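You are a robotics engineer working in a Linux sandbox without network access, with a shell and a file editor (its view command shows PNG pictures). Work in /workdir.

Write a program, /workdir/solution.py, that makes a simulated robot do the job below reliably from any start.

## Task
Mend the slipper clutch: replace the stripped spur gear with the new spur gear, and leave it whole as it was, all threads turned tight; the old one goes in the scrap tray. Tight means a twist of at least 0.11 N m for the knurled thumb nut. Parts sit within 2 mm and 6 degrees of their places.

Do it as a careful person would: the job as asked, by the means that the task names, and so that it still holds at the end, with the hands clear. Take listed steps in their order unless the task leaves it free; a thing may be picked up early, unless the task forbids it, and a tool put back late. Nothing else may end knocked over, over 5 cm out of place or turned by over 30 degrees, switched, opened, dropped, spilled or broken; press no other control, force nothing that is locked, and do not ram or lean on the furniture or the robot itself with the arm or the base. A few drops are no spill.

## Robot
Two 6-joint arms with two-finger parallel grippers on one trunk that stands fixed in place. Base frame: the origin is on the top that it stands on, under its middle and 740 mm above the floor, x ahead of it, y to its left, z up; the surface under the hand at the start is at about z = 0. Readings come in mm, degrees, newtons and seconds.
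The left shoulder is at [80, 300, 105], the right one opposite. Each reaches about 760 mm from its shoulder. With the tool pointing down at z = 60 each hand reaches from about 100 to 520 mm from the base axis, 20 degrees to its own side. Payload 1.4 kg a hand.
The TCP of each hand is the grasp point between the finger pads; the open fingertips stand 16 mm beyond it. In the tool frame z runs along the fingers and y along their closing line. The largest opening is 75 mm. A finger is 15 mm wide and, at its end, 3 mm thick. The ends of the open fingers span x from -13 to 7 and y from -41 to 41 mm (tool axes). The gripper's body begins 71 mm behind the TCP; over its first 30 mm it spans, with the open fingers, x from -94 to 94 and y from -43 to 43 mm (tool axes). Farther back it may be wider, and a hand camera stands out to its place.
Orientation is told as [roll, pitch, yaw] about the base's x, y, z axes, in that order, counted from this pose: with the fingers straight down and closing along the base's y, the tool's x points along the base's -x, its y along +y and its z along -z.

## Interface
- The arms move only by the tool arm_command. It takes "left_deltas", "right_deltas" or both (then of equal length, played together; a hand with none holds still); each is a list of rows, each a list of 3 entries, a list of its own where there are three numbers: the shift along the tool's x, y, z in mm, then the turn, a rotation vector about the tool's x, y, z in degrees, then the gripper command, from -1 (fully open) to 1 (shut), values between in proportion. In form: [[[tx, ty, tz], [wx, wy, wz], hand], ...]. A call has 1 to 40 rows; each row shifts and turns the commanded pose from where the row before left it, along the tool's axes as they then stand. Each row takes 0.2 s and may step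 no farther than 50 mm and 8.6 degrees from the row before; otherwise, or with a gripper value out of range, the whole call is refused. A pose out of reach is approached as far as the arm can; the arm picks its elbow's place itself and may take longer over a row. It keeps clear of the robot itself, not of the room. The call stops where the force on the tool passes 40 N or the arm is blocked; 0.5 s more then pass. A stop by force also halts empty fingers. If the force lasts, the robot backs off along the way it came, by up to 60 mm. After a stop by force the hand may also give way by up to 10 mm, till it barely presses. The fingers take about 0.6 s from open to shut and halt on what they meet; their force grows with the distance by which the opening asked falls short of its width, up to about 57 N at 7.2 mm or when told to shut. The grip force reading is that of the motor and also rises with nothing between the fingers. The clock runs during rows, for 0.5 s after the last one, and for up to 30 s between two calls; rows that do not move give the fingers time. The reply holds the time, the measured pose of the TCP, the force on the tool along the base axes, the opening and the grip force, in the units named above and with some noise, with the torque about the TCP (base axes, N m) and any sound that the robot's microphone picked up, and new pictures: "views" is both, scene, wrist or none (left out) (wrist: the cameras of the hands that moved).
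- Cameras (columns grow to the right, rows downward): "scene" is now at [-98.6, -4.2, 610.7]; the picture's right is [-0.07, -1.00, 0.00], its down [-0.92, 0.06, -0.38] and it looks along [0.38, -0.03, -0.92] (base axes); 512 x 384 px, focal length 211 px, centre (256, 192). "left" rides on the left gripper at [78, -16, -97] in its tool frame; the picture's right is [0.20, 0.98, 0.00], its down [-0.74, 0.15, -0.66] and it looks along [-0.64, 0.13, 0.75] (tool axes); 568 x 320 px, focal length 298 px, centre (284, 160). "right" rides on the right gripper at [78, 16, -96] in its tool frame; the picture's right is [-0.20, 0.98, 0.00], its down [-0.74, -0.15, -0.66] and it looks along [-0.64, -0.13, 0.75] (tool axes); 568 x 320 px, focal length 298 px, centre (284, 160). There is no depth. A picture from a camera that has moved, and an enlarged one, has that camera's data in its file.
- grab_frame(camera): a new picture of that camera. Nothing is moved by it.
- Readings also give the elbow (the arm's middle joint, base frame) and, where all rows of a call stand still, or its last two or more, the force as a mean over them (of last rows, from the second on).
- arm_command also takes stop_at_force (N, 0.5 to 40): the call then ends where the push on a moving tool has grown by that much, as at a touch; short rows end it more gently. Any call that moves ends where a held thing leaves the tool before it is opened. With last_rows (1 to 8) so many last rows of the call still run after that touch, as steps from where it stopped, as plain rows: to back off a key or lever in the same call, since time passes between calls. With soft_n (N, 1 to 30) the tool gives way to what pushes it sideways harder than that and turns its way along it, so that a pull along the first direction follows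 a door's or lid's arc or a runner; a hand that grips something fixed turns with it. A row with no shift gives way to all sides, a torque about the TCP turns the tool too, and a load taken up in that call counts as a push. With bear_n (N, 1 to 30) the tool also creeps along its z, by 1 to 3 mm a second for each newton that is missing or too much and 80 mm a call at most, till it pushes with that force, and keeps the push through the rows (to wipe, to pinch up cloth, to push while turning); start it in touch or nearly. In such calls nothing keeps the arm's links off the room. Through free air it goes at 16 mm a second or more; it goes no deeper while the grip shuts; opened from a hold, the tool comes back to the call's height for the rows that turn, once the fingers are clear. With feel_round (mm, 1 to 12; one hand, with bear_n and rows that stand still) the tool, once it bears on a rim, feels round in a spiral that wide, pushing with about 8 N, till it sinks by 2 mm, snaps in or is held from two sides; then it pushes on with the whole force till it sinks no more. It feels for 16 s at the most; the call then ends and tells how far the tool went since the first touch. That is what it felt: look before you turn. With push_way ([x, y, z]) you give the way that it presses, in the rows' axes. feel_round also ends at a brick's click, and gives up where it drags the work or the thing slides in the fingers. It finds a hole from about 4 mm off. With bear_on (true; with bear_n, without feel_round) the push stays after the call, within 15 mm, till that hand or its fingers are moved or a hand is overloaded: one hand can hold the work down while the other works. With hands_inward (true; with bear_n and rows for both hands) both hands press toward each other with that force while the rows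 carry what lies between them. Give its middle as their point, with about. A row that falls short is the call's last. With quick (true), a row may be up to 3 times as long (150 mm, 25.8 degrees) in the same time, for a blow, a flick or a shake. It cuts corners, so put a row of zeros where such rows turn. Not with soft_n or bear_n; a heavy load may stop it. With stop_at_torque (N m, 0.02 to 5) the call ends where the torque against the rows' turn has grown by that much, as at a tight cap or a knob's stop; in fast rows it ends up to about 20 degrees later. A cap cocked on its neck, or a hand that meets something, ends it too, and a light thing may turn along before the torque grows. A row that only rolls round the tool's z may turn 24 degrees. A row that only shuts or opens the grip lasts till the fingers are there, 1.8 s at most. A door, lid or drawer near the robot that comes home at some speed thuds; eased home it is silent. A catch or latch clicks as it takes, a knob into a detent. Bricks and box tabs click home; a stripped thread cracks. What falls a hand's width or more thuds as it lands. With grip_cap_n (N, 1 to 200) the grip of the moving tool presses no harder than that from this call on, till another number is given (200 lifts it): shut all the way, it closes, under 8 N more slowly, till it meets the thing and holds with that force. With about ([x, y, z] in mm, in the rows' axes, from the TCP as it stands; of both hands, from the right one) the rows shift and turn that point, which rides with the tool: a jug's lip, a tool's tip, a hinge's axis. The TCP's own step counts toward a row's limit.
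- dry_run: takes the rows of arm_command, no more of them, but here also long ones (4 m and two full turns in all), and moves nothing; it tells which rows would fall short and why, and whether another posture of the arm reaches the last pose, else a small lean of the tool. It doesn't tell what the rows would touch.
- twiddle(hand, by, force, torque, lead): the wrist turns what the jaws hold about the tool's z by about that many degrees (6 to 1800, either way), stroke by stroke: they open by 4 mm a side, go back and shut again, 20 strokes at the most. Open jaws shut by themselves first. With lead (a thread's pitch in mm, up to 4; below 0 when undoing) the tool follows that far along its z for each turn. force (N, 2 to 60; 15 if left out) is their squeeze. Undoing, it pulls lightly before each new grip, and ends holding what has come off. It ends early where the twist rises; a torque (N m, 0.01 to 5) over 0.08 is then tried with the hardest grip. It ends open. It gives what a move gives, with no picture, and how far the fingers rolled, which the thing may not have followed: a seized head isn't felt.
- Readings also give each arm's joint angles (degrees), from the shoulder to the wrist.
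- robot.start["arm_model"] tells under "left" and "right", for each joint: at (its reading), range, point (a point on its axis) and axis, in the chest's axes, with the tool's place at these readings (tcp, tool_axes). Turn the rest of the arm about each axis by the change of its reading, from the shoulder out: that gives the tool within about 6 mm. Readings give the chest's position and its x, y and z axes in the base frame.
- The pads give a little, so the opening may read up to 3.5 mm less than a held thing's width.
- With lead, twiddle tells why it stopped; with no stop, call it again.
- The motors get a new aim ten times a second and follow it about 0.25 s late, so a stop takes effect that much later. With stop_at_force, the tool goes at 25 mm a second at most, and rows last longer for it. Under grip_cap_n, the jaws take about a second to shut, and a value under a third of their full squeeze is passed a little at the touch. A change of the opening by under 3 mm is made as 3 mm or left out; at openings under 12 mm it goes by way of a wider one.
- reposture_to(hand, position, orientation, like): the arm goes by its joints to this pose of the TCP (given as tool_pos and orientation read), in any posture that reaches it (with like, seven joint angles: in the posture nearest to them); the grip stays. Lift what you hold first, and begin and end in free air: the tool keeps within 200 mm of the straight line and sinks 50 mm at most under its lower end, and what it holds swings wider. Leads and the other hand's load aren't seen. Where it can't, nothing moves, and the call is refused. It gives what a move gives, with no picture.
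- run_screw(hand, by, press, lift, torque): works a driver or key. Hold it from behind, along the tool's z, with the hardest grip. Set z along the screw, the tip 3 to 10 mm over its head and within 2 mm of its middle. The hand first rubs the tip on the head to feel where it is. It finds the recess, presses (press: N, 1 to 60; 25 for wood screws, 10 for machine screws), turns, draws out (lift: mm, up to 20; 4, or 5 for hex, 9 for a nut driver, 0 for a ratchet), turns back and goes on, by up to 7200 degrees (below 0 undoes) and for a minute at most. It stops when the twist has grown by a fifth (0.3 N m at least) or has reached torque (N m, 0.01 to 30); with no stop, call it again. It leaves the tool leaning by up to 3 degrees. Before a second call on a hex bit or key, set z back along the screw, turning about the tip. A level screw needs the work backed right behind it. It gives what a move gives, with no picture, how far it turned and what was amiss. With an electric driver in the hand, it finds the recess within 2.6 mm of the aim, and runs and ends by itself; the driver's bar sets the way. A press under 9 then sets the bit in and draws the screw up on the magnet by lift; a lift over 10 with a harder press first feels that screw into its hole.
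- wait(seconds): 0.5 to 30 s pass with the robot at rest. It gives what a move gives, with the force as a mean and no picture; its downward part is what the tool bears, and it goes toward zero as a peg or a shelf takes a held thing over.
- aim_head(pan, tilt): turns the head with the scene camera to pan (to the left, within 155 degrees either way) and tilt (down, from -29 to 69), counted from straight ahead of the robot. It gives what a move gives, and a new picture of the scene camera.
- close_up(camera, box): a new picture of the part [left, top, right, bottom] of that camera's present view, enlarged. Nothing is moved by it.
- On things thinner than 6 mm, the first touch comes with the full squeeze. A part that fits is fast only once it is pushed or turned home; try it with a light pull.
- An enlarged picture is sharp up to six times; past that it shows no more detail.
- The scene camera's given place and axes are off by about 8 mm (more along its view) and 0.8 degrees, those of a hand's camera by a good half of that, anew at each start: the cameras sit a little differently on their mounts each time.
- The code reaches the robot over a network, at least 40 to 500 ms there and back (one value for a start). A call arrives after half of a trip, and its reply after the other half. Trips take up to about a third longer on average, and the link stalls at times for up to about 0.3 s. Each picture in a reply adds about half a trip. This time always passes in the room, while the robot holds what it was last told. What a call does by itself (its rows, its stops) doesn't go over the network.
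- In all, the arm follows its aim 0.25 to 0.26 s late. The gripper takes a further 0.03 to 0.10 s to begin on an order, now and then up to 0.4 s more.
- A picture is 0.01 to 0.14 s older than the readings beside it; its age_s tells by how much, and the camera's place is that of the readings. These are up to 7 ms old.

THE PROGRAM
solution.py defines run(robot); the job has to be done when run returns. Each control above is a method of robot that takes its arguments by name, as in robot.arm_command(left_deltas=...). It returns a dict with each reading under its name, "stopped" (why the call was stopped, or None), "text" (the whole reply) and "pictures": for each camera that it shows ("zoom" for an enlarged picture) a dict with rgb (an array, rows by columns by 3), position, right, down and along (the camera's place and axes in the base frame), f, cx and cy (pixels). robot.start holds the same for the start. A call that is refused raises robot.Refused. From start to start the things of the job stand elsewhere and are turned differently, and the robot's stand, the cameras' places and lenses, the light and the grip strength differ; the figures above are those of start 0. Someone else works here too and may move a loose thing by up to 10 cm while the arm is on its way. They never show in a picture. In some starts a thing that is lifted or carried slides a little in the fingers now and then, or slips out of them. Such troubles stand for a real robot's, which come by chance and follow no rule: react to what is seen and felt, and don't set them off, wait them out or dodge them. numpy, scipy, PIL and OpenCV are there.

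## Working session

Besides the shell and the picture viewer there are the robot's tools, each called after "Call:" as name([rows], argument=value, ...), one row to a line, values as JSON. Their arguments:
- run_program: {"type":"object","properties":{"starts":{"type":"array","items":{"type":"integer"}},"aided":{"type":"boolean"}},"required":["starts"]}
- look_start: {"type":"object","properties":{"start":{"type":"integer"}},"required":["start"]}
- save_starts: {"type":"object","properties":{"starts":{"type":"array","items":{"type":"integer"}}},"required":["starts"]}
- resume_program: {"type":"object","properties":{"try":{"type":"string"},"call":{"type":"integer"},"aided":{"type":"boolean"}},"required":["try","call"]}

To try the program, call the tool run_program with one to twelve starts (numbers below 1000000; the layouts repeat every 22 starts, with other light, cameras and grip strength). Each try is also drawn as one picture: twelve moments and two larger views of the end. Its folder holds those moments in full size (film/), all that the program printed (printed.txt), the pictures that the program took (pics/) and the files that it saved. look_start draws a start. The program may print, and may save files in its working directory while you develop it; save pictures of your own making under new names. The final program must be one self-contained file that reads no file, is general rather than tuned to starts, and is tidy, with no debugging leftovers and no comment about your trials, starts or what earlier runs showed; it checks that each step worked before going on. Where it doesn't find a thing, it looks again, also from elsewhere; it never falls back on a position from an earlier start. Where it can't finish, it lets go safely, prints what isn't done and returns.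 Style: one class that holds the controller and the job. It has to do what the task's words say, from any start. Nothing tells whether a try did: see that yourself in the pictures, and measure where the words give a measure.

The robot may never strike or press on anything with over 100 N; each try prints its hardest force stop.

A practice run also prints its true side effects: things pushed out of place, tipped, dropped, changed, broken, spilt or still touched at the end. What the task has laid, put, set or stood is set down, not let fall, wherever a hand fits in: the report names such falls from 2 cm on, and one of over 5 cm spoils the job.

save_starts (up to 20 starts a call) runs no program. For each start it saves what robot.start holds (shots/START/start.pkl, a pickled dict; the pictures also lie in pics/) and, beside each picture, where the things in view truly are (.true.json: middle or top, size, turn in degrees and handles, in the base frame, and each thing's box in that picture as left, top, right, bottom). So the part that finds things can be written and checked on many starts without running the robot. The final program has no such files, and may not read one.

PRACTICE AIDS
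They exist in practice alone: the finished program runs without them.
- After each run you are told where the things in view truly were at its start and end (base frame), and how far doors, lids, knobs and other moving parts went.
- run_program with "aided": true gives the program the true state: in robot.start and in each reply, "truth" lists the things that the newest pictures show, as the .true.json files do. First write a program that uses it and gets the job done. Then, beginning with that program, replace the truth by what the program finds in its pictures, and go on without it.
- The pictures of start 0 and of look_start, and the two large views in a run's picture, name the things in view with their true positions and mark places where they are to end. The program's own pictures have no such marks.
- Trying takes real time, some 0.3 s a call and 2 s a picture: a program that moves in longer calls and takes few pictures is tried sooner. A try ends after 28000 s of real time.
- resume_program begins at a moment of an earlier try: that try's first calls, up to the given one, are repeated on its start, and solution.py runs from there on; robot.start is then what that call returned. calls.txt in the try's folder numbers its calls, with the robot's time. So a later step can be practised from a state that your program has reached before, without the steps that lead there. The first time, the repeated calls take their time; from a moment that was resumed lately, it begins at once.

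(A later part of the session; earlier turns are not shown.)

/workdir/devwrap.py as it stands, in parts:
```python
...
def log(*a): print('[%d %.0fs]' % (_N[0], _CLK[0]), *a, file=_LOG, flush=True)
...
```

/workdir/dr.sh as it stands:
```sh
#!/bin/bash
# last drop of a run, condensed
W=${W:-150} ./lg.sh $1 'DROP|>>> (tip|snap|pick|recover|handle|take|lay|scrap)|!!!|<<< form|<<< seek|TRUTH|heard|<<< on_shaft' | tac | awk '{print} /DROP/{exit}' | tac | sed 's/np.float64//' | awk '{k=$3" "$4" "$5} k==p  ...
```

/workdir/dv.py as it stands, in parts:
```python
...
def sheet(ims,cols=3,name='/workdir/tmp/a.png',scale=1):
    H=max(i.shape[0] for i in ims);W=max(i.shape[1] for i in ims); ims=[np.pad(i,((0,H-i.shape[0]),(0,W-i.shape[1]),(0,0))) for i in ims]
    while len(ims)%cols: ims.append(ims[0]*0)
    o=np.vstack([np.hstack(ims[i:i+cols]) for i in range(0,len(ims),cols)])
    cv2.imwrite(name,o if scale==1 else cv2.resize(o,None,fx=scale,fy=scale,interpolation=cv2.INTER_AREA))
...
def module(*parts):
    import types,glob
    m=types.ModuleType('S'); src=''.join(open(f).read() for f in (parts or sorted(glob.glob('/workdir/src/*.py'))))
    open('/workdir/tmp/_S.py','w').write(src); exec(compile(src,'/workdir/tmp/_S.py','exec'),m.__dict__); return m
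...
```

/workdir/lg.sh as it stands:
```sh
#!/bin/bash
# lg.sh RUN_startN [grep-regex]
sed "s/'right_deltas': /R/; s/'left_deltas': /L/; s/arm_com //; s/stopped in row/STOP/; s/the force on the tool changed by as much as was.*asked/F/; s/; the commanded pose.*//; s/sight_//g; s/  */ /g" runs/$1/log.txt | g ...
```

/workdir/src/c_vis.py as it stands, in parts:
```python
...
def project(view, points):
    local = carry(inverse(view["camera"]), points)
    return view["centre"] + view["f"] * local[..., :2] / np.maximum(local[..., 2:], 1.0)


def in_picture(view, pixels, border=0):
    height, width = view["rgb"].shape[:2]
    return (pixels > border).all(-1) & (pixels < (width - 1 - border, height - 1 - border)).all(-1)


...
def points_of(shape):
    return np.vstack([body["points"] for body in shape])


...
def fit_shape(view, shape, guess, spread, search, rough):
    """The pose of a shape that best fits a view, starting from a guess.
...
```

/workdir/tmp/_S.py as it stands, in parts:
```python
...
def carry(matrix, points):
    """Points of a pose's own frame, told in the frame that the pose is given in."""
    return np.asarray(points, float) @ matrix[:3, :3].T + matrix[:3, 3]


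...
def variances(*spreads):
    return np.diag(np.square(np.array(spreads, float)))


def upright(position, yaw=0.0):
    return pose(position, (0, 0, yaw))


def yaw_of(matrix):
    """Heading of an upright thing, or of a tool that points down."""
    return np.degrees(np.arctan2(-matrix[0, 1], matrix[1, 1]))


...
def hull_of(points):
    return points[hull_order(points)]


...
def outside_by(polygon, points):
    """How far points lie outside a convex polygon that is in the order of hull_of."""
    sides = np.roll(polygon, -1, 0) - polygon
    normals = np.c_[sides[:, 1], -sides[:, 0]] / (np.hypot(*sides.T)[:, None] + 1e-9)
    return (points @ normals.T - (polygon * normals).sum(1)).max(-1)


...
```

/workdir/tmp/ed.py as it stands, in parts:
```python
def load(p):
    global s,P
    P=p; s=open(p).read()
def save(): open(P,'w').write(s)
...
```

```bash
cd /workdir; cat dv.py; cat > tmp/sheet2.py <<'E'
import sys,cv2
sys.path.insert(0,'/workdir'); import dv
ims=[cv2.imread('/workdir/runs/%s/f%03d.jpg'%(a.split(':')[0],int(a.split(':')[1]))) for a in sys.argv[2:]]
dv.sheet(ims,int(sys.argv[1]))
E
python3 tmp/sheet2.py 4 053_start2212:39 053_start2212:872 053_start2212:1305 053_start2213:39 053_start2213:343 053_start2213:1080 053_start2217:21 053_start2217:402 053_start2219:116 053_start2219:533 053_start2219:639 053_start2212:2056
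```

```text
# dev helpers for viewing fits
import cv2,numpy as np,pickle
def draw(S,view,shape,place,gain=None):
    im=view['rgb'][:,:,::-1]; im=cv2.convertScaleAbs(im,alpha=gain or min(2.5,130/im.mean()))
    marks=S.outline_marks(view,shape,place,6)
    if marks:
        off,tr=S.edge_offsets(view,marks,3); at=np.vstack([m[2] for m in marks])
        for a,o,t in zip(at,off,tr): cv2.circle(im,tuple(np.round(a*16).astype(int)),14,(0,255,0) if t>0.2 and abs(o)<1.6 else (255,0,255),-1,cv2.LINE_AA,4)
    for b in shape:
        if not b['steps']: cv2.polylines(im,[np.round(S.hull_of(S.project(view,S.carry(place,b['points'])))*16).astype(np.int32)],True,(0,255,255),1,cv2.LINE_AA,4)
    for h in view['hidden']: cv2.polylines(im,[np.round(h).astype(np.int32)],True,(0,128,255),1)
    return im
def sheet(ims,cols=3,name='/workdir/tmp/a.png',scale=1):
    H=max(i.shape[0] for i in ims);W=max(i.shape[1] for i in ims); ims=[np.pad(i,((0,H-i.shape[0]),(0,W-i.shape[1]),(0,0))) for i in ims]
    while len(ims)%cols: ims.append(ims[0]*0)
    o=np.vstack([np.hstack(ims[i:i+cols]) for i in range(0,len(ims),cols)])
    cv2.imwrite(name,o if scale==1 else cv2.resize(o,None,fx=scale,fy=scale,interpolation=cv2.INTER_AREA))
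def label(im,t): cv2.putText(im,str(t),(3,14),0,0.5,(0,255,255),1); return im
def module(*parts):
    import types,glob
    m=types.ModuleType('S'); src=''.join(open(f).read() for f in (parts or sorted(glob.glob('/workdir/src/*.py'))))
    open('/workdir/tmp/_S.py','w').write(src); exec(compile(src,'/workdir/tmp/_S.py','exec'),m.__dict__); return m
def load(S,path):
    D=pickle.load(open(path,'rb')); v=D['view']; v['rgb']=cv2.GaussianBlur(v['raw'].astype(np.float32),(0,0),0.7)+6; return D,v
def circles(S,v,place,rz,k=3,box=None):
    im=v['raw'][:,:,::-1]; im=cv2.resize(cv2.convertScaleAbs(im,alpha=min(2.5,130/im.mean())),None,fx=k,fy=k,interpolation=cv2.INTER_CUBIC)
    P=[]
    for r,z in rz:
        p=(S.project(v,S.carry(place,S.disc(r,z,z)[:48]))+.5)*k-.5; P.append(p)
        for q in p: cv2.circle(im,tuple(np.round(q*16).astype(int)),20,(0,0,255),-1,cv2.LINE_AA,4)
    P=np.vstack(P); a=np.maximum(P.min(0)-25,0).astype(int); b=(P.max(0)+25).astype(int); return im[a[1]:b[1],a[0]:b[0]]
```

View /workdir/tmp/a.png

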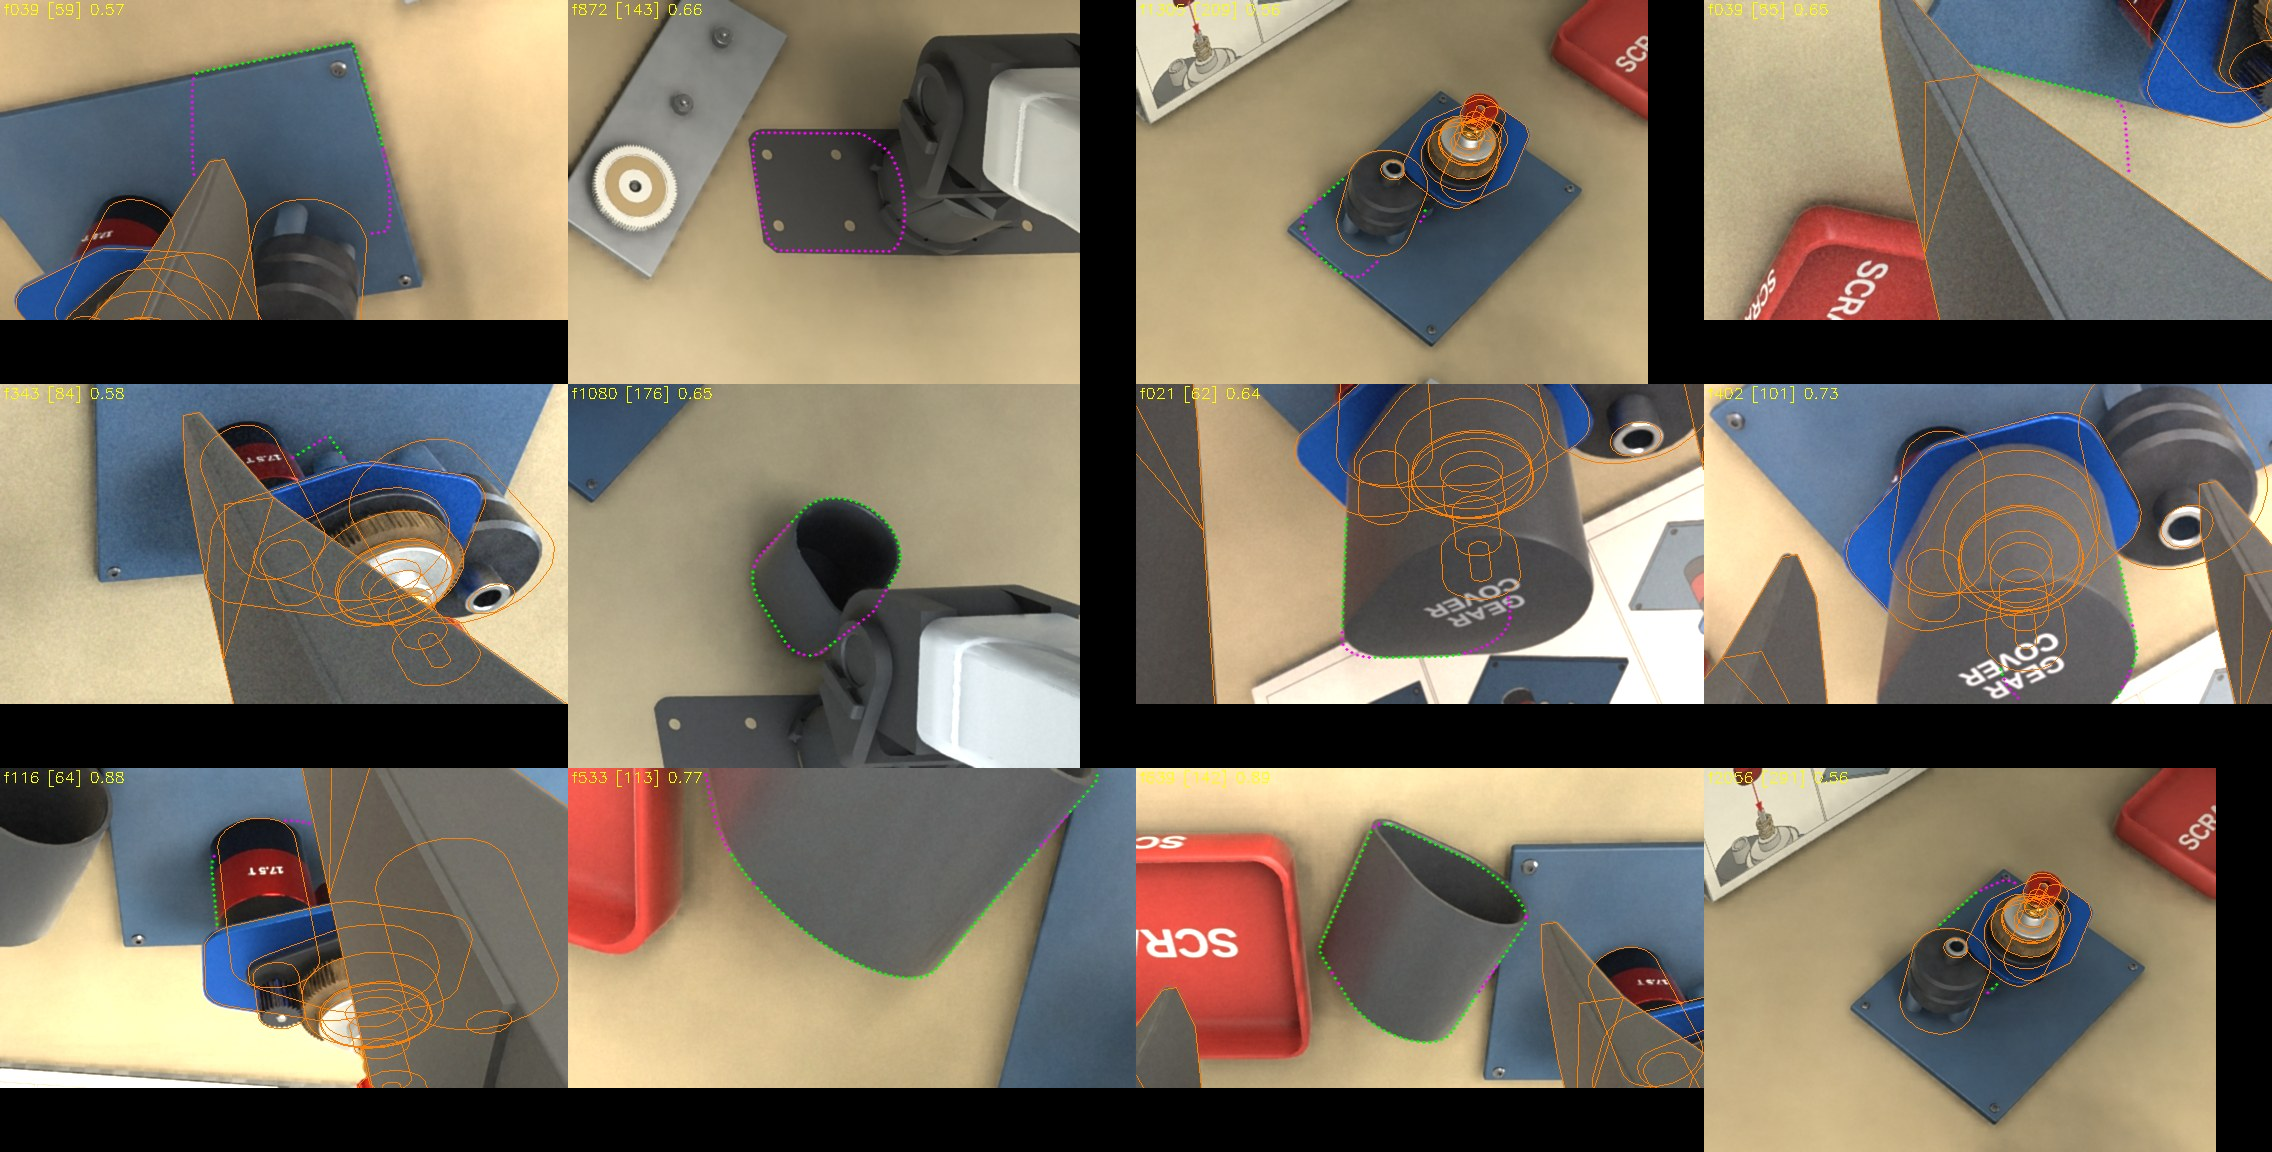

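```bash
cd /workdir; W=150 ./lg.sh 053_start2219 | awk -F'[][ ]' '$2>=113 && $2<=140' | grep -v 'seek<' | grep -v 'form_of<' | cut -c1-150 | head -40;  W=130 ./lg.sh 053_start2219 'form_of<' | awk -F'[][ ]' '$2>=113 && $2<=124' | sort -k6 -n -r | head -8
```

```text
[113 170s] <<< seek [ 373.17 -275.91 0.44 0. 0. 19.97]
[113 170s] >>> stand_up gear cover
[113 170s] >>> form_of gear cover
[114 184s] {R4} [295.1, -240.8, 152.2] [3.9, 4.2, 74.5] F [-0.4, -0.3, -0.5] T [0.02, -0.02, 0.0] w 75.0 0.1 
[115 184s] dry_run {R22} ['every row is in reach']
[116 190s] {R21} [327.8, -247.1, 150.0] [-3.4, 1.5, -52.7] F [-2.7, -0.7, -2.5] T [0.03, 0.0, 0.0] w 75.0 0.0 
[118 190s] dry_run {R8} ['every row is in reach']
[119 194s] {R12} [312.5, -280.7, 152.0] [-1.0, 3.4, 2.0] F [-1.5, -0.5, 0.0] T [0.02, -0.01, -0.02] w 75.0 0.0 
[121 194s] dry_run {R8} ['every row is in reach']
[122 198s] {R12} [330.8, -312.1, 149.7] [2.4, 3.2, 57.1] F [-2.9, 0.1, -1.1] T [0.01, 0.0, 0.01] w 75.0 0.1 
[123 198s] <<< form_of (360, np.float64(65.11473670974871))
[123 198s] CHECKPOINT tip
[123 198s] >>> tip gear cover
[123 198s] >>> map_table
[124 204s] aim_hea {'pan': 0, 'tilt': 62} [331.0, -312.2, 149.7] [2.4, 3.2, 57.1] F [-1.1, 0.2, -1.4] T [0.0, 0.0, 0.01] w 75.0 0.1 
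[124 204s] <<< map_table True
[125 206s] {R4} [331.1, -312.2, 149.7] [2.4, 3.2, 57.1] F [-0.4, 0.5, -1.0] T [0.02, 0.02, 0.01] w 75.0 0.1 
[126 206s] dry_run {R14} ['right hand would fall short: row 10, 11, 12, 13 (row 10: joint 4 at its end (1 is at the shoulder); short by 4.0 mm and 8.0
[127 206s] dry_run {R24} ['right hand would fall short: row 20, 21, 22, 23 (row 20: joint 4 at its end (1 is at the shoulder); short by 4.0 mm and 8.0
[128 206s] dry_run {R26} ['right hand would fall short: row 22, 23, 24, 25 (row 22: joint 4 at its end (1 is at the shoulder); short by 4.0 mm and 9.0
[129 206s] dry_run {R15} ['every row is in reach']
[130 213s] {R17} [344.7, -277.4, 98.8] [2.6, -31.4, 15.4] F [-0.1, 0.5, 2.0] T [0.02, 0.03, -0.03] w 75.0 0.1 
[131 213s] f631 home_in share 0.41 moved [ 1.64 1.39 -0.24 -0. 0.01 0.1 ] at [ 375.5 -272.8 -1.1 19. ]
[131 213s] f632 home_in share 0.41 moved [ 1.68 1.41 -0.27 0. 0.01 -0. ] at [ 375.6 -272.8 -1.1 18.9]
[131 213s] >>> seek_again gear cover
[132 213s] dry_run {R10} ['every row is in reach']
[133 218s] {R13} [284.3, -281.6, 152.1] [-0.8, 5.5, 2.7] F [-0.6, 0.2, -0.5] T [0.02, -0.01, 0.01] w 75.0 0.0 
[133 218s] >>> seek gear cover
[138 218s] <<< seek None
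[139 218s] dry_run {R9} ['every row is in reach']
[140 226s] {R13} [310.8, -331.3, 151.2] [2.3, 3.0, 52.5] F [-2.8, 0.0, -2.0] T [0.04, -0.01, 0.03] w 75.0 0.1 
[140 226s] >>> seek gear cover
[123 198s] f603 form_of<stand_up share 0.79 moved [ 0.75 -0.7 -0.91 0.08 0.17 -0.35] at [ 374.4 -274.7 -0.8 18.9]
[123 198s] f600 form_of<stand_up share 0.77 moved [ 2.79 -4.67 -1.05 0.06 0.11 28.69] at [ 374.5 -274.9 -0.6 18.7]
[123 198s] f602 form_of<stand_up share 0.61 moved [ 0.67 -1.51 -0.25 0.04 0.03 -0.82] at [ 373.6 -274.2 0.1 19.3]
[123 198s] f601 form_of<stand_up share 0.56 moved [ 0.29 3.08 -0.06 0. 0.02 0.14] at [ 372.4 -272.9 0.4 20.1]
[123 198s] f619 form_of<stand_up share 0.53 moved [ 1.28 9.28 -1.28 0.01 0.07 2.83] at [ 370.9 -266.2 -0.9 22.8]
[123 198s] f579 form_of<stand_up share 0.52 moved [ 7.4 -11.57 -1.06 -0.01 0.14 -29.84] at [ 366.1 -293. -0.7 -69.9]
[123 198s] f612 form_of<stand_up share 0.51 moved [11. 12.42 -1.32 -0.01 -0.18 -0.06] at [ 357.7 -269.7 -0.8 109.9]
[123 198s] f569 form_of<stand_up share 0.50 moved [-12.77 -16.35 1.78 -0.15 -0.03 -28.86] at [ 356.6 -269.2 2.2 -98.9]
```

```bash
cd /workdir; ./dr.sh 053_start2216 30; echo; W=150 ./lg.sh 053_start2221 'DROP|>>> (tip|snap|pick|recover|handle|take|lay|scrap)|!!!|<<< form|<<< seek|TRUTH sl worn|heard' | grep -A22 'DROP stripped'
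```

```text
[65 71s] DROP gear cover step 18 21 clutch frame [-166.36 -62.21 106.25]
[66 72s] {L2} [263.1, 174.4, 82.0] [-2.5, 5.6, -32.5] F [0.3, -0.2, 0.6] T [-0.01, 0.02, -0.05] w 62.6 0.1 ['heard: thud']
[67 75s] !!! lay_aside the gear cover slipped out of the fingers
[68 77s] TRUTH gear cover ([182.0, -2.0, 92.0], -135.0, 0) -> ([198.0, 117.0, 27.0], -68.0, 90)
[68 77s] >>> recover gear cover
[79 82s] <<< seek [222.38 131.15 13.78 0. 0. 21.62]
[89 101s] <<< form_of (360, (54.4))
[89 101s] >>> tip gear cover
[111 126s] !!! tip the hand met something on its way down
[111 126s] !!! stand_up the hand met something on its way down
[111 126s] !!! recover the hand met something on its way down
[111 126s] >>> recover gear cover
[137 129s] !!! seek_again there is no clear way for the arm
[137 129s] !!! recover there is no clear way for the arm
[137 129s] >>> recover gear cover
[162 140s] !!! seek_again there is no clear way for the arm
[162 140s] !!! recover there is no clear way for the arm
[162 140s] >>> recover gear cover
[187 151s] !!! seek_again there is no clear way for the arm
[187 151s] !!! recover there is no clear way for the arm
[187 151s] >>> recover gear cover
[212 162s] !!! seek_again there is no clear way for the arm
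[212 162s] !!! recover there is no clear way for the arm

[434 623s] DROP stripped gear step 13 20 clutch frame [196.2 8.76 133.84]
[435 625s] {R4} [9.0, -143.4, 153.2] [-0.1, -3.0, 149.7] F [-0.4, 0.1, 0.2] T [0.03, 0.0, -0.02] w 51.9 0.1 ['heard: thud']
[436 628s] !!! scrap the stripped gear slipped out of the fingers
[437 629s] >>> recover stripped gear
[442 634s] <<< seek [ 31.73 -125.65 5.55 0. 0. -0. ]
[442 634s] >>> pick_up stripped gear
[458 654s] !!! pick_up the hand met something on its way down
[458 654s] >>> recover stripped gear
[464 661s] <<< seek [ 31.67 -125.52 6.19 0. 0. 0. ]
[464 661s] >>> pick_up stripped gear
[472 674s] !!! pick_up the hand met something on its way down
[472 674s] >>> recover stripped gear
[478 681s] <<< seek [ 36.07 -122.99 5.63 0. 0. 0. ]
[478 681s] >>> pick_up stripped gear
[501 700s] >>> scrap stripped gear
[526 719s] <<< seek [ 9.52 -142.52 6.72 0. 0. -0. ]
[526 719s] >>> handle left new gear
[530 732s] >>> pick_up new gear
[551 753s] DROP new gear step 6 23 clutch frame [-153.45 -148.7 136.23]
[552 754s] {L4} [180.3, 198.0, 155.3] [-0.5, -1.9, -25.2] F [-0.9, -0.2, -2.0] T [-0.03, 0.02, -0.03] w 52.3 0.0 ['heard: thud']
[553 757s] !!! slide_on the new gear slipped out of the fingers
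[554 759s] >>> recover new gear
[564 762s] <<< seek None
```

```bash
cd /workdir; W=260 ./lg.sh 053_start2216 | awk -F'[][ ]' '$2>=100 && $2<=118' | grep -v 'seek<' | grep -v 'form_of<' | cut -c1-260 | head -40; python3 tmp/sheet2.py 3 053_start2219:631 053_start2219:603 053_start2219:600 $(for n in $(W=60 ./lg.sh 053_start2216 'home_in|grasp' | awk '{print substr($3,2)}' | tail -3); do echo 053_start2216:$n; done)
```

```text
[100 108s] dry_run {L17} left hand would fall short: row 14, 15 (row 14: joint 4 at its end (1 is at the shoulder); short by 9.0 mm and 1.0 degrees; another posture of the arm reaches the last pose)
[101 108s] dry_run {L21} left hand would fall short: row 17, 18, 19, 21 (row 17: joint 4 at its end (1 is at the shoulder); short by 2.0 mm and 3.0 degrees; no clear posture reaches the last pose from here; it does with the tool turned by [13.0, 5.0, -5.0] deg
[102 108s] dry_run {L25} left hand would fall short: row 21, 22, 23, 25 (row 21: joint 4 at its end (1 is at the shoulder); short by 2.0 mm and 3.0 degrees; no clear posture reaches the last pose from here; it does with the tool turned by [13.0, 5.0, -5.0] deg
[103 108s] dry_run {L27} left hand would fall short: row 16, 17, 23, 24, 25, 27 (row 16: joint 4 at its end (1 is at the shoulder); short by 7.0 mm and 19.0 degrees; no clear posture reaches the last pose from here; it does with the tool turned by [13.0, 5.0, 
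[104 108s] dry_run {L12} ['every row is in reach']
[105 115s] {L10} [199.7, 147.7, 135.6] [7.1, -34.3, 17.0] F [-0.4, 0.8, 1.8] T [0.03, 0.06, 0.01] w 72.0 0.1 
[106 115s] f231 home_in share 0.25 moved [-21.9 -9.45 -10.99 -0.03 0.02 -0.44] at [204.4 113.5 5.8 21.4]
[106 115s] f232 home_in share 0.55 moved [-74.22 -14.09 26.57 -0.07 -0.01 2.23] at [157.3 90.2 43.4 24.1]
[107 119s] {L14, 'stop_at_force': 5} [144.0, 111.7, 132.6] [-5.3, -36.5, 25.4] F [1.4, 1.7, 0.2] T [0.14, 0.06, -0.11] w 72.0 0.1 
[108 122s] {L14, 'stop_at_force': 5} [143.7, 112.6, 88.2] [4.1, -36.8, 21.6] F [0.2, -1.9, 0.0] T [0.04, -0.01, 0.06] w 72.0 0.0 STOP 12 (left hand): F
[109 123s] {L4, 'stop_at_force': 9} [143.3, 115.3, 84.2] [7.2, -36.8, 19.7] F [-0.3, -1.6, 0.8] T [0.0, -0.03, 0.01] w 72.0 0.0 STOP 3 (left hand): F
[110 124s] {L3, 'stop_at_force': 14} [143.8, 118.7, 76.6] [10.8, -36.7, 17.8] F [4.2, 1.4, 5.1] T [-0.46, 0.66, 0.04] w 72.0 0.1 STOP 3 (left hand): F (hand on the robot's body)
[111 126s] {L2, 'stop_at_force': 14} [142.0, 120.5, 75.4] [11.4, -36.1, 18.0] F [1.8, 2.0, 6.0] T [-0.5, 0.62, 0.06] w 72.0 0.0 STOP 2 (left hand): F (hand on the robot's body)
[111 126s] !!! tip the hand met something on its way down
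[111 126s] !!! stand_up the hand met something on its way down
[111 126s] !!! recover the hand met something on its way down
[111 126s] PRINT Trying again: the hand met something on its way down
[111 126s] CHECKPOINT recover
[111 126s] >>> recover gear cover
[112 127s] {L4} [144.6, 123.4, 139.6] [-3.7, -37.3, 24.3] F [1.7, 0.7, -2.1] T [0.04, 0.09, -0.13] w 72.0 0.1 
[113 129s] {L4} [144.9, 123.6, 140.0] [-3.9, -37.3, 24.3] F [0.8, -1.2, 0.2] T [0.1, 0.06, -0.17] w 75.0 0.2 
[113 129s] >>> seek_again gear cover
[114 129s] dry_run {L19} left hand would fall short: row 4, 5, 6, 7, 8, 9, 10, 11, 12, 13, 14, 15, 16, 17, 18, 19 (row 4: joint 4 at its end (1 is at the shoulder); short by 9.0 mm and 5.0 degrees; no clear posture reaches the last pose from here; it does with
[115 129s] dry_run {L19} left hand would fall short: row 5, 7, 8, 10, 11, 12, 13, 14, 16, 17, 18, 19 (row 5: joint 4 at its end (1 is at the shoulder); short by 9.0 mm and 5.0 degrees; no clear posture reaches the last pose from here; it does with the tool tur
[116 129s] dry_run {L21} left hand would fall short: row 7, 10, 11, 12, 13, 14, 15, 16, 17, 18, 19, 20, 21 (row 7: joint 4 at its end (1 is at the shoulder); short by 4.0 mm and 8.0 degrees; no clear posture reaches the last pose from here; it does with the to
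[117 129s] dry_run {L10} left hand would fall short: row 4, 5, 8, 9, 10 (row 4: joint 4 at its end (1 is at the shoulder); short by 4.0 mm and 3.0 degrees; no clear posture reaches the last pose from here; it does with the tool turned by [-14.0, 4.0, 1.0] degr
[118 129s] dry_run {L12} left hand would fall short: row 5, 6, 7, 8, 9, 10, 11, 12 (row 5: joint 4 at its end (1 is at the shoulder); short by 9.0 mm and 5.0 degrees; no clear posture reaches the last pose from here; it does with the tool turned by [-14.0, 4.0
```

View /workdir/tmp/a.png

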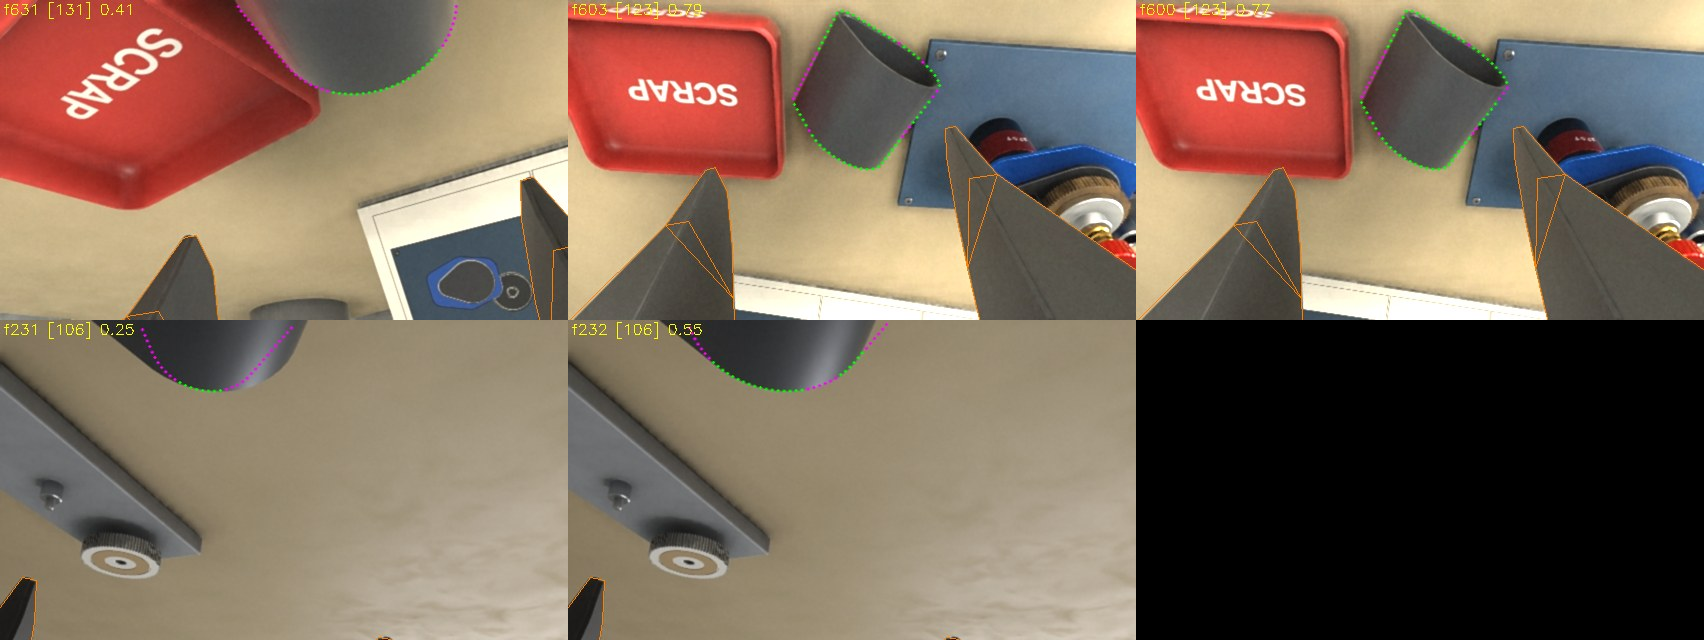

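```bash
cd /workdir; ./dr.sh 053_start2220 26; ./dr.sh 053_start2222 22; W=120 ./lg.sh 053_start2220 'f[0-9]+ (grasp|home_in)' | tail -8
```

```text
[46 67s] DROP gear cover step 11 21 clutch frame [-108.92 -60.33 132.48]
[47 69s] {R4} [204.6, -95.4, 161.0] [1.1, -4.7, 51.1] F [1.5, 0.4, 0.1] T [0.02, -0.03, -0.04] w 62.8 0.0 ['heard: thud']
[48 72s] !!! lay_aside the gear cover slipped out of the fingers
[49 74s] TRUTH gear cover ([355.0, -171.0, 92.0], -45.0, 0) -> ([30.0, 161.0, 29.0], 41.0, 180)
[49 74s] >>> recover gear cover
[60 78s] <<< seek None
   (+7 more)
[124 171s] <<< seek [ 27.73 171.16 -2.61 0. 0. 41.4 ]
[133 190s] <<< form_of (360, 53)
[133 190s] >>> handle left gear cover
[152 211s] >>> pick_up gear cover
[196 229s] <<< seek [ 19.08 155.93 -6.51 0. 0. 41.2 ]
[229 249s] !!! pick_up the gear cover is not between the fingers
[229 249s] >>> recover gear cover
[239 256s] <<< seek [ 18.46 156.85 -1.66 0. 0. 40.97]
[249 273s] <<< form_of (360, 53)
[249 273s] >>> pick_up gear cover
[291 301s] !!! pick_up the gear cover is not between the fingers
[291 301s] >>> recover gear cover
[301 306s] <<< seek [ 18.16 155.74 -1.23 0. 0. 40.94]
[311 324s] <<< form_of (360, 53)
[311 324s] >>> pick_up gear cover
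[348 347s] !!! pick_up the gear cover is not between the fingers
[348 347s] >>> recover gear cover
[359 353s] <<< seek None
[368 364s] <<< seek [ 20.73 149.27 -5.95 0. 0. 41.67]
[256 434s] DROP spring step 5 18 clutch frame [-37.69 -91.01 129.97]
[257 435s] {L2} [152.6, 120.2, 151.5] [0.9, -3.8, -62.6] F [0.7, -1.2, -0.1] T [0.0, 0.0, -0.02] w 21.4 0.1 ['heard: thud']
[258 437s] !!! lay_aside the spring slipped out of the fingers
[259 439s] TRUTH slipper spring ([187.0, 4.0, 99.0], -135.0, 0) -> ([150.0, 83.0, 6.0], -174.0, 90)
[259 439s] >>> recover spring
[264 442s] <<< seek [137.25 83.72 -2.73 0. 0. 94.68]
[274 455s] <<< form_of (180, (12.1))
[274 455s] >>> tip spring
[283 469s] !!! tip the hand met something on its way down
[283 469s] !!! stand_up the hand met something on its way down
[283 469s] !!! recover the hand met something on its way down
[283 469s] >>> recover spring
[289 475s] <<< seek [138.21 82.9 -2.45 0. 0. 93.59]
[299 487s] <<< form_of (180, (12.1))
[299 487s] >>> tip spring
[303 497s] TRUTH slipper spring ([150.0, 83.0, 6.0], -174.0, 90) -> ([163.0, 104.0, 6.0], -46.0, 90)
[304 497s] TRUTH slipper spring ([163.0, 104.0, 6.0], -46.0, 90) -> ([177.0, 127.0, 6.0], -49.0, 90)
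[305 497s] TRUTH slipper spring ([177.0, 127.0, 6.0], -49.0, 90) -> ([188.0, 165.0, 6.0], 131.0, 90)
[306 500s] TRUTH slipper spring ([188.0, 165.0, 6.0], 131.0, 90) -> ([192.0, 173.0, 6.0], 131.0, 90)
[326 500s] <<< seek None
[352 523s] <<< seek [188.07 173.05 -8.42 0. 0. 43.54]
[367 558s] !!! tip the hand met something on its way down
[282 290s] f1111 home_in share 0.55 moved [-3.62 -0.42 -2.68 -0.01 -0.01 -1.98] at [ 17.3 153.9 -6.3 47.9]
[282 290s] f1112 home_in share 0.52 moved [-3.67 0.05 -2.73 -0. -0.01 2.25] at [ 17.3 153.9 -6.4 52.1]
[291 301s] f1113 grasp share 0.44 moved [ 4.55 2.06 5.63 0.03 -0.36 0.49] at [ 18.8 157.9 -0.1 48.5]
[291 301s] f1114 grasp share 0.37 moved [-1.95 3.6 1.74 0. 0.04 0.2 ] at [ 13.2 153.9 -3.9 48.2]
[345 341s] f1295 home_in share 0.67 moved [ -9.64 -1.19 -11.67 -0.05 0.17 0.19] at [ 12.2 149.3 -13.6 41.1]
[345 341s] f1296 home_in share 0.67 moved [ -9.65 -1.2 -11.7 -0.05 0.16 0.17] at [ 12.2 149.3 -13.6 41.1]
[348 347s] f1297 grasp share 0.20 moved [-6.3 -3.36 4.08 -0.24 0.56 0.63] at [ 9.1 140. -6.9 41.8]
[348 347s] f1298 grasp share 0.25 moved [-12.49 1.75 2.13 -0.07 0.18 0.22] at [ 1.1 140. -8.9 41.4]
```

```bash
cd /workdir; for s in 2215 2221 2226 2218; do echo == $s; ./dr.sh 053_start$s 14; done; grep -h DROP runs/053_start*/log.txt | awk '{print $4,$5}' | sort | uniq -c; cat runs/053_start*/printed.txt
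```

```text
== 2215
[315 506s] DROP slipper plate step 15 19 clutch frame [-203.62 -84.87 135.21]
[316 507s] {R2} [144.7, -84.3, 102.4] [2.4, 5.4, 65.2] F [-0.4, -0.3, 2.1] T [-0.07, 0.02, 0.0] w 25.5 0.1 ['heard: thud']
[317 510s] !!! lay_aside the slipper plate slipped out of the fingers
[318 511s] TRUTH slipper plate ([350.0, -166.0, 86.0], -45.0, 0) -> ([138.0, -118.0, 17.0], -8.0, 90)
[318 511s] >>> recover slipper plate
[328 516s] <<< seek None
   (+9 more)
[439 579s] !!! seek_again the slipper plate is not to be found
[439 579s] !!! recover the slipper plate is not to be found
[440 586s] >>> recover slipper plate
[448 590s] <<< seek None
   (+9 more)
[559 651s] !!! seek_again the slipper plate is not to be found
[559 651s] !!! recover the slipper plate is not to be found
== 2221
[551 753s] DROP new gear step 6 23 clutch frame [-153.45 -148.7 136.23]
[552 754s] {L4} [180.3, 198.0, 155.3] [-0.5, -1.9, -25.2] F [-0.9, -0.2, -2.0] T [-0.03, 0.02, -0.03] w 52.3 0.0 ['heard: thud']
[553 757s] !!! slide_on the new gear slipped out of the fingers
[554 759s] TRUTH new spur gear ([154.0, 241.0, 24.0], -98.0, 1) -> ([193.0, 216.0, 12.0], -99.0, 23)
[554 759s] >>> recover new gear
[564 762s] <<< seek None
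   (+9 more)
[650 816s] !!! seek_again the new gear is not to be found
[650 816s] !!! recover the new gear is not to be found
[651 824s] >>> recover new gear
[661 828s] <<< seek None
   (+9 more)
[747 883s] !!! seek_again the new gear is not to be found
[747 883s] !!! recover the new gear is not to be found
== 2226
[54 63s] DROP new gear step 5 19 clutch frame [-286.34 74.66 134.83]
[55 64s] {L4} [113.6, 149.5, 155.0] [-0.8, -0.4, -65.2] F [0.6, -0.1, 0.2] T [0.02, -0.02, 0.06] w 51.8 0.0 ['heard: thud']
[56 67s] !!! lay_aside the new gear slipped out of the fingers
[57 69s] TRUTH new spur gear ([143.0, 166.0, 24.0], -83.0, 0) -> ([108.0, 205.0, 12.0], 149.0, 157)
[57 69s] >>> recover new gear
[65 72s] <<< seek None
   (+8 more)
[153 129s] <<< seek [111.17 186.67 0.46 0. 0. -0. ]
[154 136s] >>> pick_up new gear
== 2218
[450 717s] DROP spring step 2 13 clutch frame [-10.53 -22.34 130.77]
[451 718s] {L2} [156.7, 80.7, 152.1] [0.1, 1.4, -62.9] F [1.8, -1.7, 0.6] T [0.04, 0.0, -0.02] w 21.4 0.0 ['heard: thud']
[452 720s] !!! lay_aside the spring slipped out of the fingers
[453 721s] TRUTH slipper spring ([187.0, 4.0, 99.0], -135.0, 0) -> ([184.0, 11.0, 13.0], -147.0, 0)
[453 721s] >>> recover spring
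[459 725s] <<< seek [183.37 0.63 -4.46 0. 0. -0. ]
[469 739s] !!! form_of the spring is not where it seemed to be
[469 739s] !!! stand_up the spring is not where it seemed to be
[469 739s] !!! recover the spring is not where it seemed to be
[469 739s] >>> recover spring
[474 746s] <<< on_shaft None
[475 746s] <<< on_shaft None
[476 746s] <<< on_shaft None
[477 746s] <<< on_shaft None
     11 gear cover
      3 new gear
      3 slipper plate
      5 spring step
      2 stripped gear
      5 thumb nut
 LOST calls 382
 LOST calls 396
cover:87 nut:42 spring:66 plate:31 gear:41 gear:33 threaded:None calls 983
cover:42 nut:39 spring:41 LOST calls 646
cover:FAIL147 calls 212
cover:FAIL116 calls 170
cover:169 nut:100 LOST calls 783
 LOST calls 386
 LOST calls 377
cover:42 nut:41 spring:113 plate:31 gear:92 LOST calls 882
cover:42 nut:41 spring:FAIL232 calls 488
 LOST calls 427
```

```bash
cd /workdir; for r in runs/0{3,4,5}*_start*; do if [ -f $r/printed.txt ] && ! grep -q DROP $r/log.txt 2>/dev/null; then grep -h slipped $r/printed.txt | sed "s|^|$r |"; fi; done | awk '{print $1,$5,$6}' | column -c 200; cat tmp/ed.py; cat tmp/off.py | head -30
```

```text
def load(p):
    global s,P
    P=p; s=open(p).read()
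def save(): open(P,'w').write(s)
def rep(a,b,n=1):
    global s
    assert s.count(a)==n,(s.count(a),a)
    s=s.replace(a,b)
def cut(a,b,new):
    global s
    i=s.index(a); j=s.index(b,i) if b else len(s); s=s[:i]+new+s[j:]
import pickle,sys,numpy as np
sys.path.insert(0,'/workdir')
import dv
S=dv.module()
def restore(path):
    class Up(pickle.Unpickler):
        def persistent_load(s,i): return getattr(S,i)
    job=S.ClutchMender.__new__(S.ClutchMender); st,_,_=Up(open(path,'rb')).load(); job.__dict__.update(st); return jobbash: column: command not found
```

```bash
cd /workdir; for r in runs/*_start*; do if [ -f $r/printed.txt ] && ! grep -q DROP $r/log.txt 2>/dev/null; then grep -h slipped $r/printed.txt | sed "s|^runs/||; s|^|$(basename $r) |"; fi; done | awk '{printf "%s %s %s; ", $1,$5,$6}'; cat tmp/sh.py | head -30
```

```text
023_start0 plate slipped; 023_start11 nut slipped; 024_start0 spring slipped; 024_start11 slipper plate; 024_start19 thumb nut; 025_start0 slipper plate; 025_start12 thumb nut; 025_start18 new gear; 026_start16 spring slipped; 026_start16 slipper plate; 026_start16 slipper plate; 026_start8 gear cover; 028_start45 thumb nut; 028_start53 spring slipped; 032_start45 slipped out; 032_start45 slipped out; 033_start45 out of; 033_start45 slipped out; 033_start45 slipped out; 035_start45 slipped out; 035_start45 nut slipped; 041_start104 slipper plate; 041_start93 thumb nut; 041_start96 thumb nut; 042_start1107 gear cover; 042_start1114 spring slipped; 052_start2202 thumb nut; 052_start2209 thumb nut; 052_start2210 spring slipped; import glob,re,sys,collections
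res=collections.defaultdict(list)
for d in sorted(glob.glob('runs/0[34]*_start*')):
    if not any(d.startswith('runs/'+r) for r in sys.argv[1:]): continue
    try: L=open(d+'/log.txt').read().split('\n')
    except: continue
    part=None; last=None
    for l in L:
        m=re.search(r'>>> handle \w+ (.*)',l)
        if m: part=m.group(1)
        m=re.match(r'\[(\d+) .*\] f\d+ (\S+) share ([\d.]+)',l)
        if m and part:
            who=m.group(2).split('<')[0]; key=(part,m.group(2)); call=(d,m.group(1),key)
            if call==last: res[key][-1]=(max(res[key][-1][0],float(m.group(3))),d)
            else: res[key].append((float(m.group(3)),d))
            last=call
for k,v in sorted(res.items()):
    if k[1].startswith('seek'): continue
    v.sort(); print(k,len(v),[a for a,_ in v[:8]],'med',v[len(v)//2][0],v[0][1][5:])
```

```bash
cd /workdir/tmp; cat > e60.py <<'E'
from ed import *
import ed
load('../src/c_vis.py')
ed.s += '''

def fit_loose(view, thing, guess, shift, rise, search, rough):
    """Fit a thing that lies about at a guess. Gives its pose and a share that counts hidden outline against it."""
    tilt = thing.sway + 0.4
    spread = variances(shift, shift, rise, tilt, tilt, 10 if thing.period else 0.01)
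    place, share, _ = fit_shape(view, thing.shape, guess, spread, search, rough)
    corners = hull_of(project(view, carry(place, points_of(thing.shape))))
    sides = np.roll(corners, -1, 0) - corners
    shown = in_picture(view, corners + sides / 2, 4)
    for cover in view["hidden"]:
        shown &= outside_by(cover, corners + sides / 2) > 4
    return upright(place[:3, 3], yaw_of(place)), share * min(1.0, shown @ np.hypot(*sides.T) / np.hypot(*sides.T).sum() / 0.7)
'''
save()
E
python3 e60.py; cd ..; cat > tmp/shown.py <<'E'
import glob,re,sys,collections,pickle,numpy as np
sys.path.insert(0,'/workdir'); import dv
S=dv.module()
res=collections.defaultdict(list)
for d in sorted(glob.glob('runs/05[23]*_start*')+glob.glob('runs/04[1579]*_start*')):
    try: L=open(d+'/log.txt').read().split('\n')
    except: continue
    part=None
    for l in L:
        m=re.search(r'>>> (seek|form_of) (.*)',l)
        if m: part=m.group(2)
        m=re.match(r'\[(\d+) .*\] (f\d+) (seek<\S+|form_of<\S+) share ([\d.]+)',l)
        if m and float(m.group(4))>0.55:
            D=pickle.load(open(d+'/'+m.group(2)+'.pkl','rb')); v=D['view']; v['rgb']=v['raw']
            c=S.hull_of(S.project(v,S.carry(D['place'],S.points_of(D['shape'])))); s=np.roll(c,-1,0)-c
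            sh=S.in_picture(v,c+s/2,4)
            for h in v['hidden']: sh&=S.outside_by(h,c+s/2)>4
            f=np.average(sh,weights=np.hypot(*s.T))
            res[part,m.group(3)].append((round(f,2),float(m.group(4)),d[5:8]+d[14:]+m.group(2)))
for k,v in sorted(res.items()):
    v.sort(); print(k,len(v),'below .7:',sum(a<0.7 for a,_,_ in v),v[:4])
E
python3 tmp/shown.py
```

```text
('clutch', 'seek<seek_in_scene') 69 below .7: 0 [(np.float64(1.0), 0.57, '04193f002'), (np.float64(1.0), 0.58, '0522209f002'), (np.float64(1.0), 0.58, '0532220f002'), (np.float64(1.0), 0.58, '0532226f002')]
('gear cover', 'form_of<stand_up') 220 below .7: 17 [(np.float64(0.08), 0.64, '0532213f1225'), (np.float64(0.08), 0.67, '0532213f1219'), (np.float64(0.09), 0.62, '0532213f1669'), (np.float64(0.09), 0.73, '0532213f1226')]
('gear cover', 'seek<seek_again') 80 below .7: 37 [(np.float64(0.05), 0.58, '0532213f343'), (np.float64(0.05), 0.71, '0532219f118'), (np.float64(0.06), 0.68, '0532219f117'), (np.float64(0.07), 0.63, '0532219f115')]
('gear cover', 'seek<seek_in_scene') 17 below .7: 2 [(np.float64(0.31), 0.56, '0532212f2056'), (np.float64(0.52), 0.56, '0532212f1305'), (np.float64(1.0), 0.56, '0532213f1162'), (np.float64(1.0), 0.6, '0532213f1579')]
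('new gear', 'seek<seek_again') 1 below .7: 0 [(np.float64(1.0), 1.0, '0532214f528')]
('new gear', 'seek<seek_in_scene') 37 below .7: 0 [(np.float64(1.0), 0.56, '0532226f024'), (np.float64(1.0), 0.82, '0532222f007'), (np.float64(1.0), 0.84, '04193f006'), (np.float64(1.0), 0.84, '0522204f006')]
('scrap tray', 'seek<seek_in_scene') 36 below .7: 0 [(np.float64(1.0), 0.65, '0532217f003'), (np.float64(1.0), 0.66, '0522211f003'), (np.float64(1.0), 0.66, '0532215f003'), (np.float64(1.0), 0.68, '041105f003')]
('slipper plate', 'seek<seek_again') 4 below .7: 0 [(np.float64(1.0), 0.77, '0522206f059'), (np.float64(1.0), 0.9, '0532214f501'), (np.float64(1.0), 0.91, '0532221f225'), (np.float64(1.0), 0.98, '041104f075')]
('spring', 'form_of<stand_up') 57 below .7: 0 [(np.float64(1.0), 0.58, '0532222f271'), (np.float64(1.0), 0.59, '0522210f129'), (np.float64(1.0), 0.59, '0532222f203'), (np.float64(1.0), 0.59, '0532222f206')]
('spring', 'seek<seek_again') 18 below .7: 0 [(np.float64(1.0), 0.57, '0532214f437'), (np.float64(1.0), 0.57, '0532215f190'), (np.float64(1.0), 0.58, '0532214f439'), (np.float64(1.0), 0.58, '0532218f1081')]
('spring', 'seek<seek_in_scene') 36 below .7: 0 [(np.float64(1.0), 0.58, '0522210f038'), (np.float64(1.0), 0.58, '0522210f043'), (np.float64(1.0), 0.58, '0522210f100'), (np.float64(1.0), 0.58, '0522210f104')]
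('stripped gear', 'seek<scrap') 25 below .7: 0 [(np.float64(0.71), 0.6, '0532221f266'), (np.float64(1.0), 0.66, '0522205f059'), (np.float64(1.0), 0.7, '041106f059'), (np.float64(1.0), 0.71, '041108f048')]
('stripped gear', 'seek<seek_again') 4 below .7: 0 [(np.float64(1.0), 0.81, '0532214f512'), (np.float64(1.0), 0.86, '0532221f245'), (np.float64(1.0), 0.89, '0532221f253'), (np.float64(1.0), 0.92, '0532221f250')]
('thumb nut', 'form_of<stand_up') 64 below .7: 0 [(np.float64(1.0), 0.56, '0532214f807'), (np.float64(1.0), 0.65, '0532214f628'), (np.float64(1.0), 0.65, '0532214f631'), (np.float64(1.0), 0.67, '0532214f625')]
('thumb nut', 'seek<seek_again') 15 below .7: 0 [(np.float64(1.0), 0.87, '0532221f149'), (np.float64(1.0), 0.88, '0522202f087'), (np.float64(1.0), 0.89, '0532222f150'), (np.float64(1.0), 0.9, '04193f091')]
```

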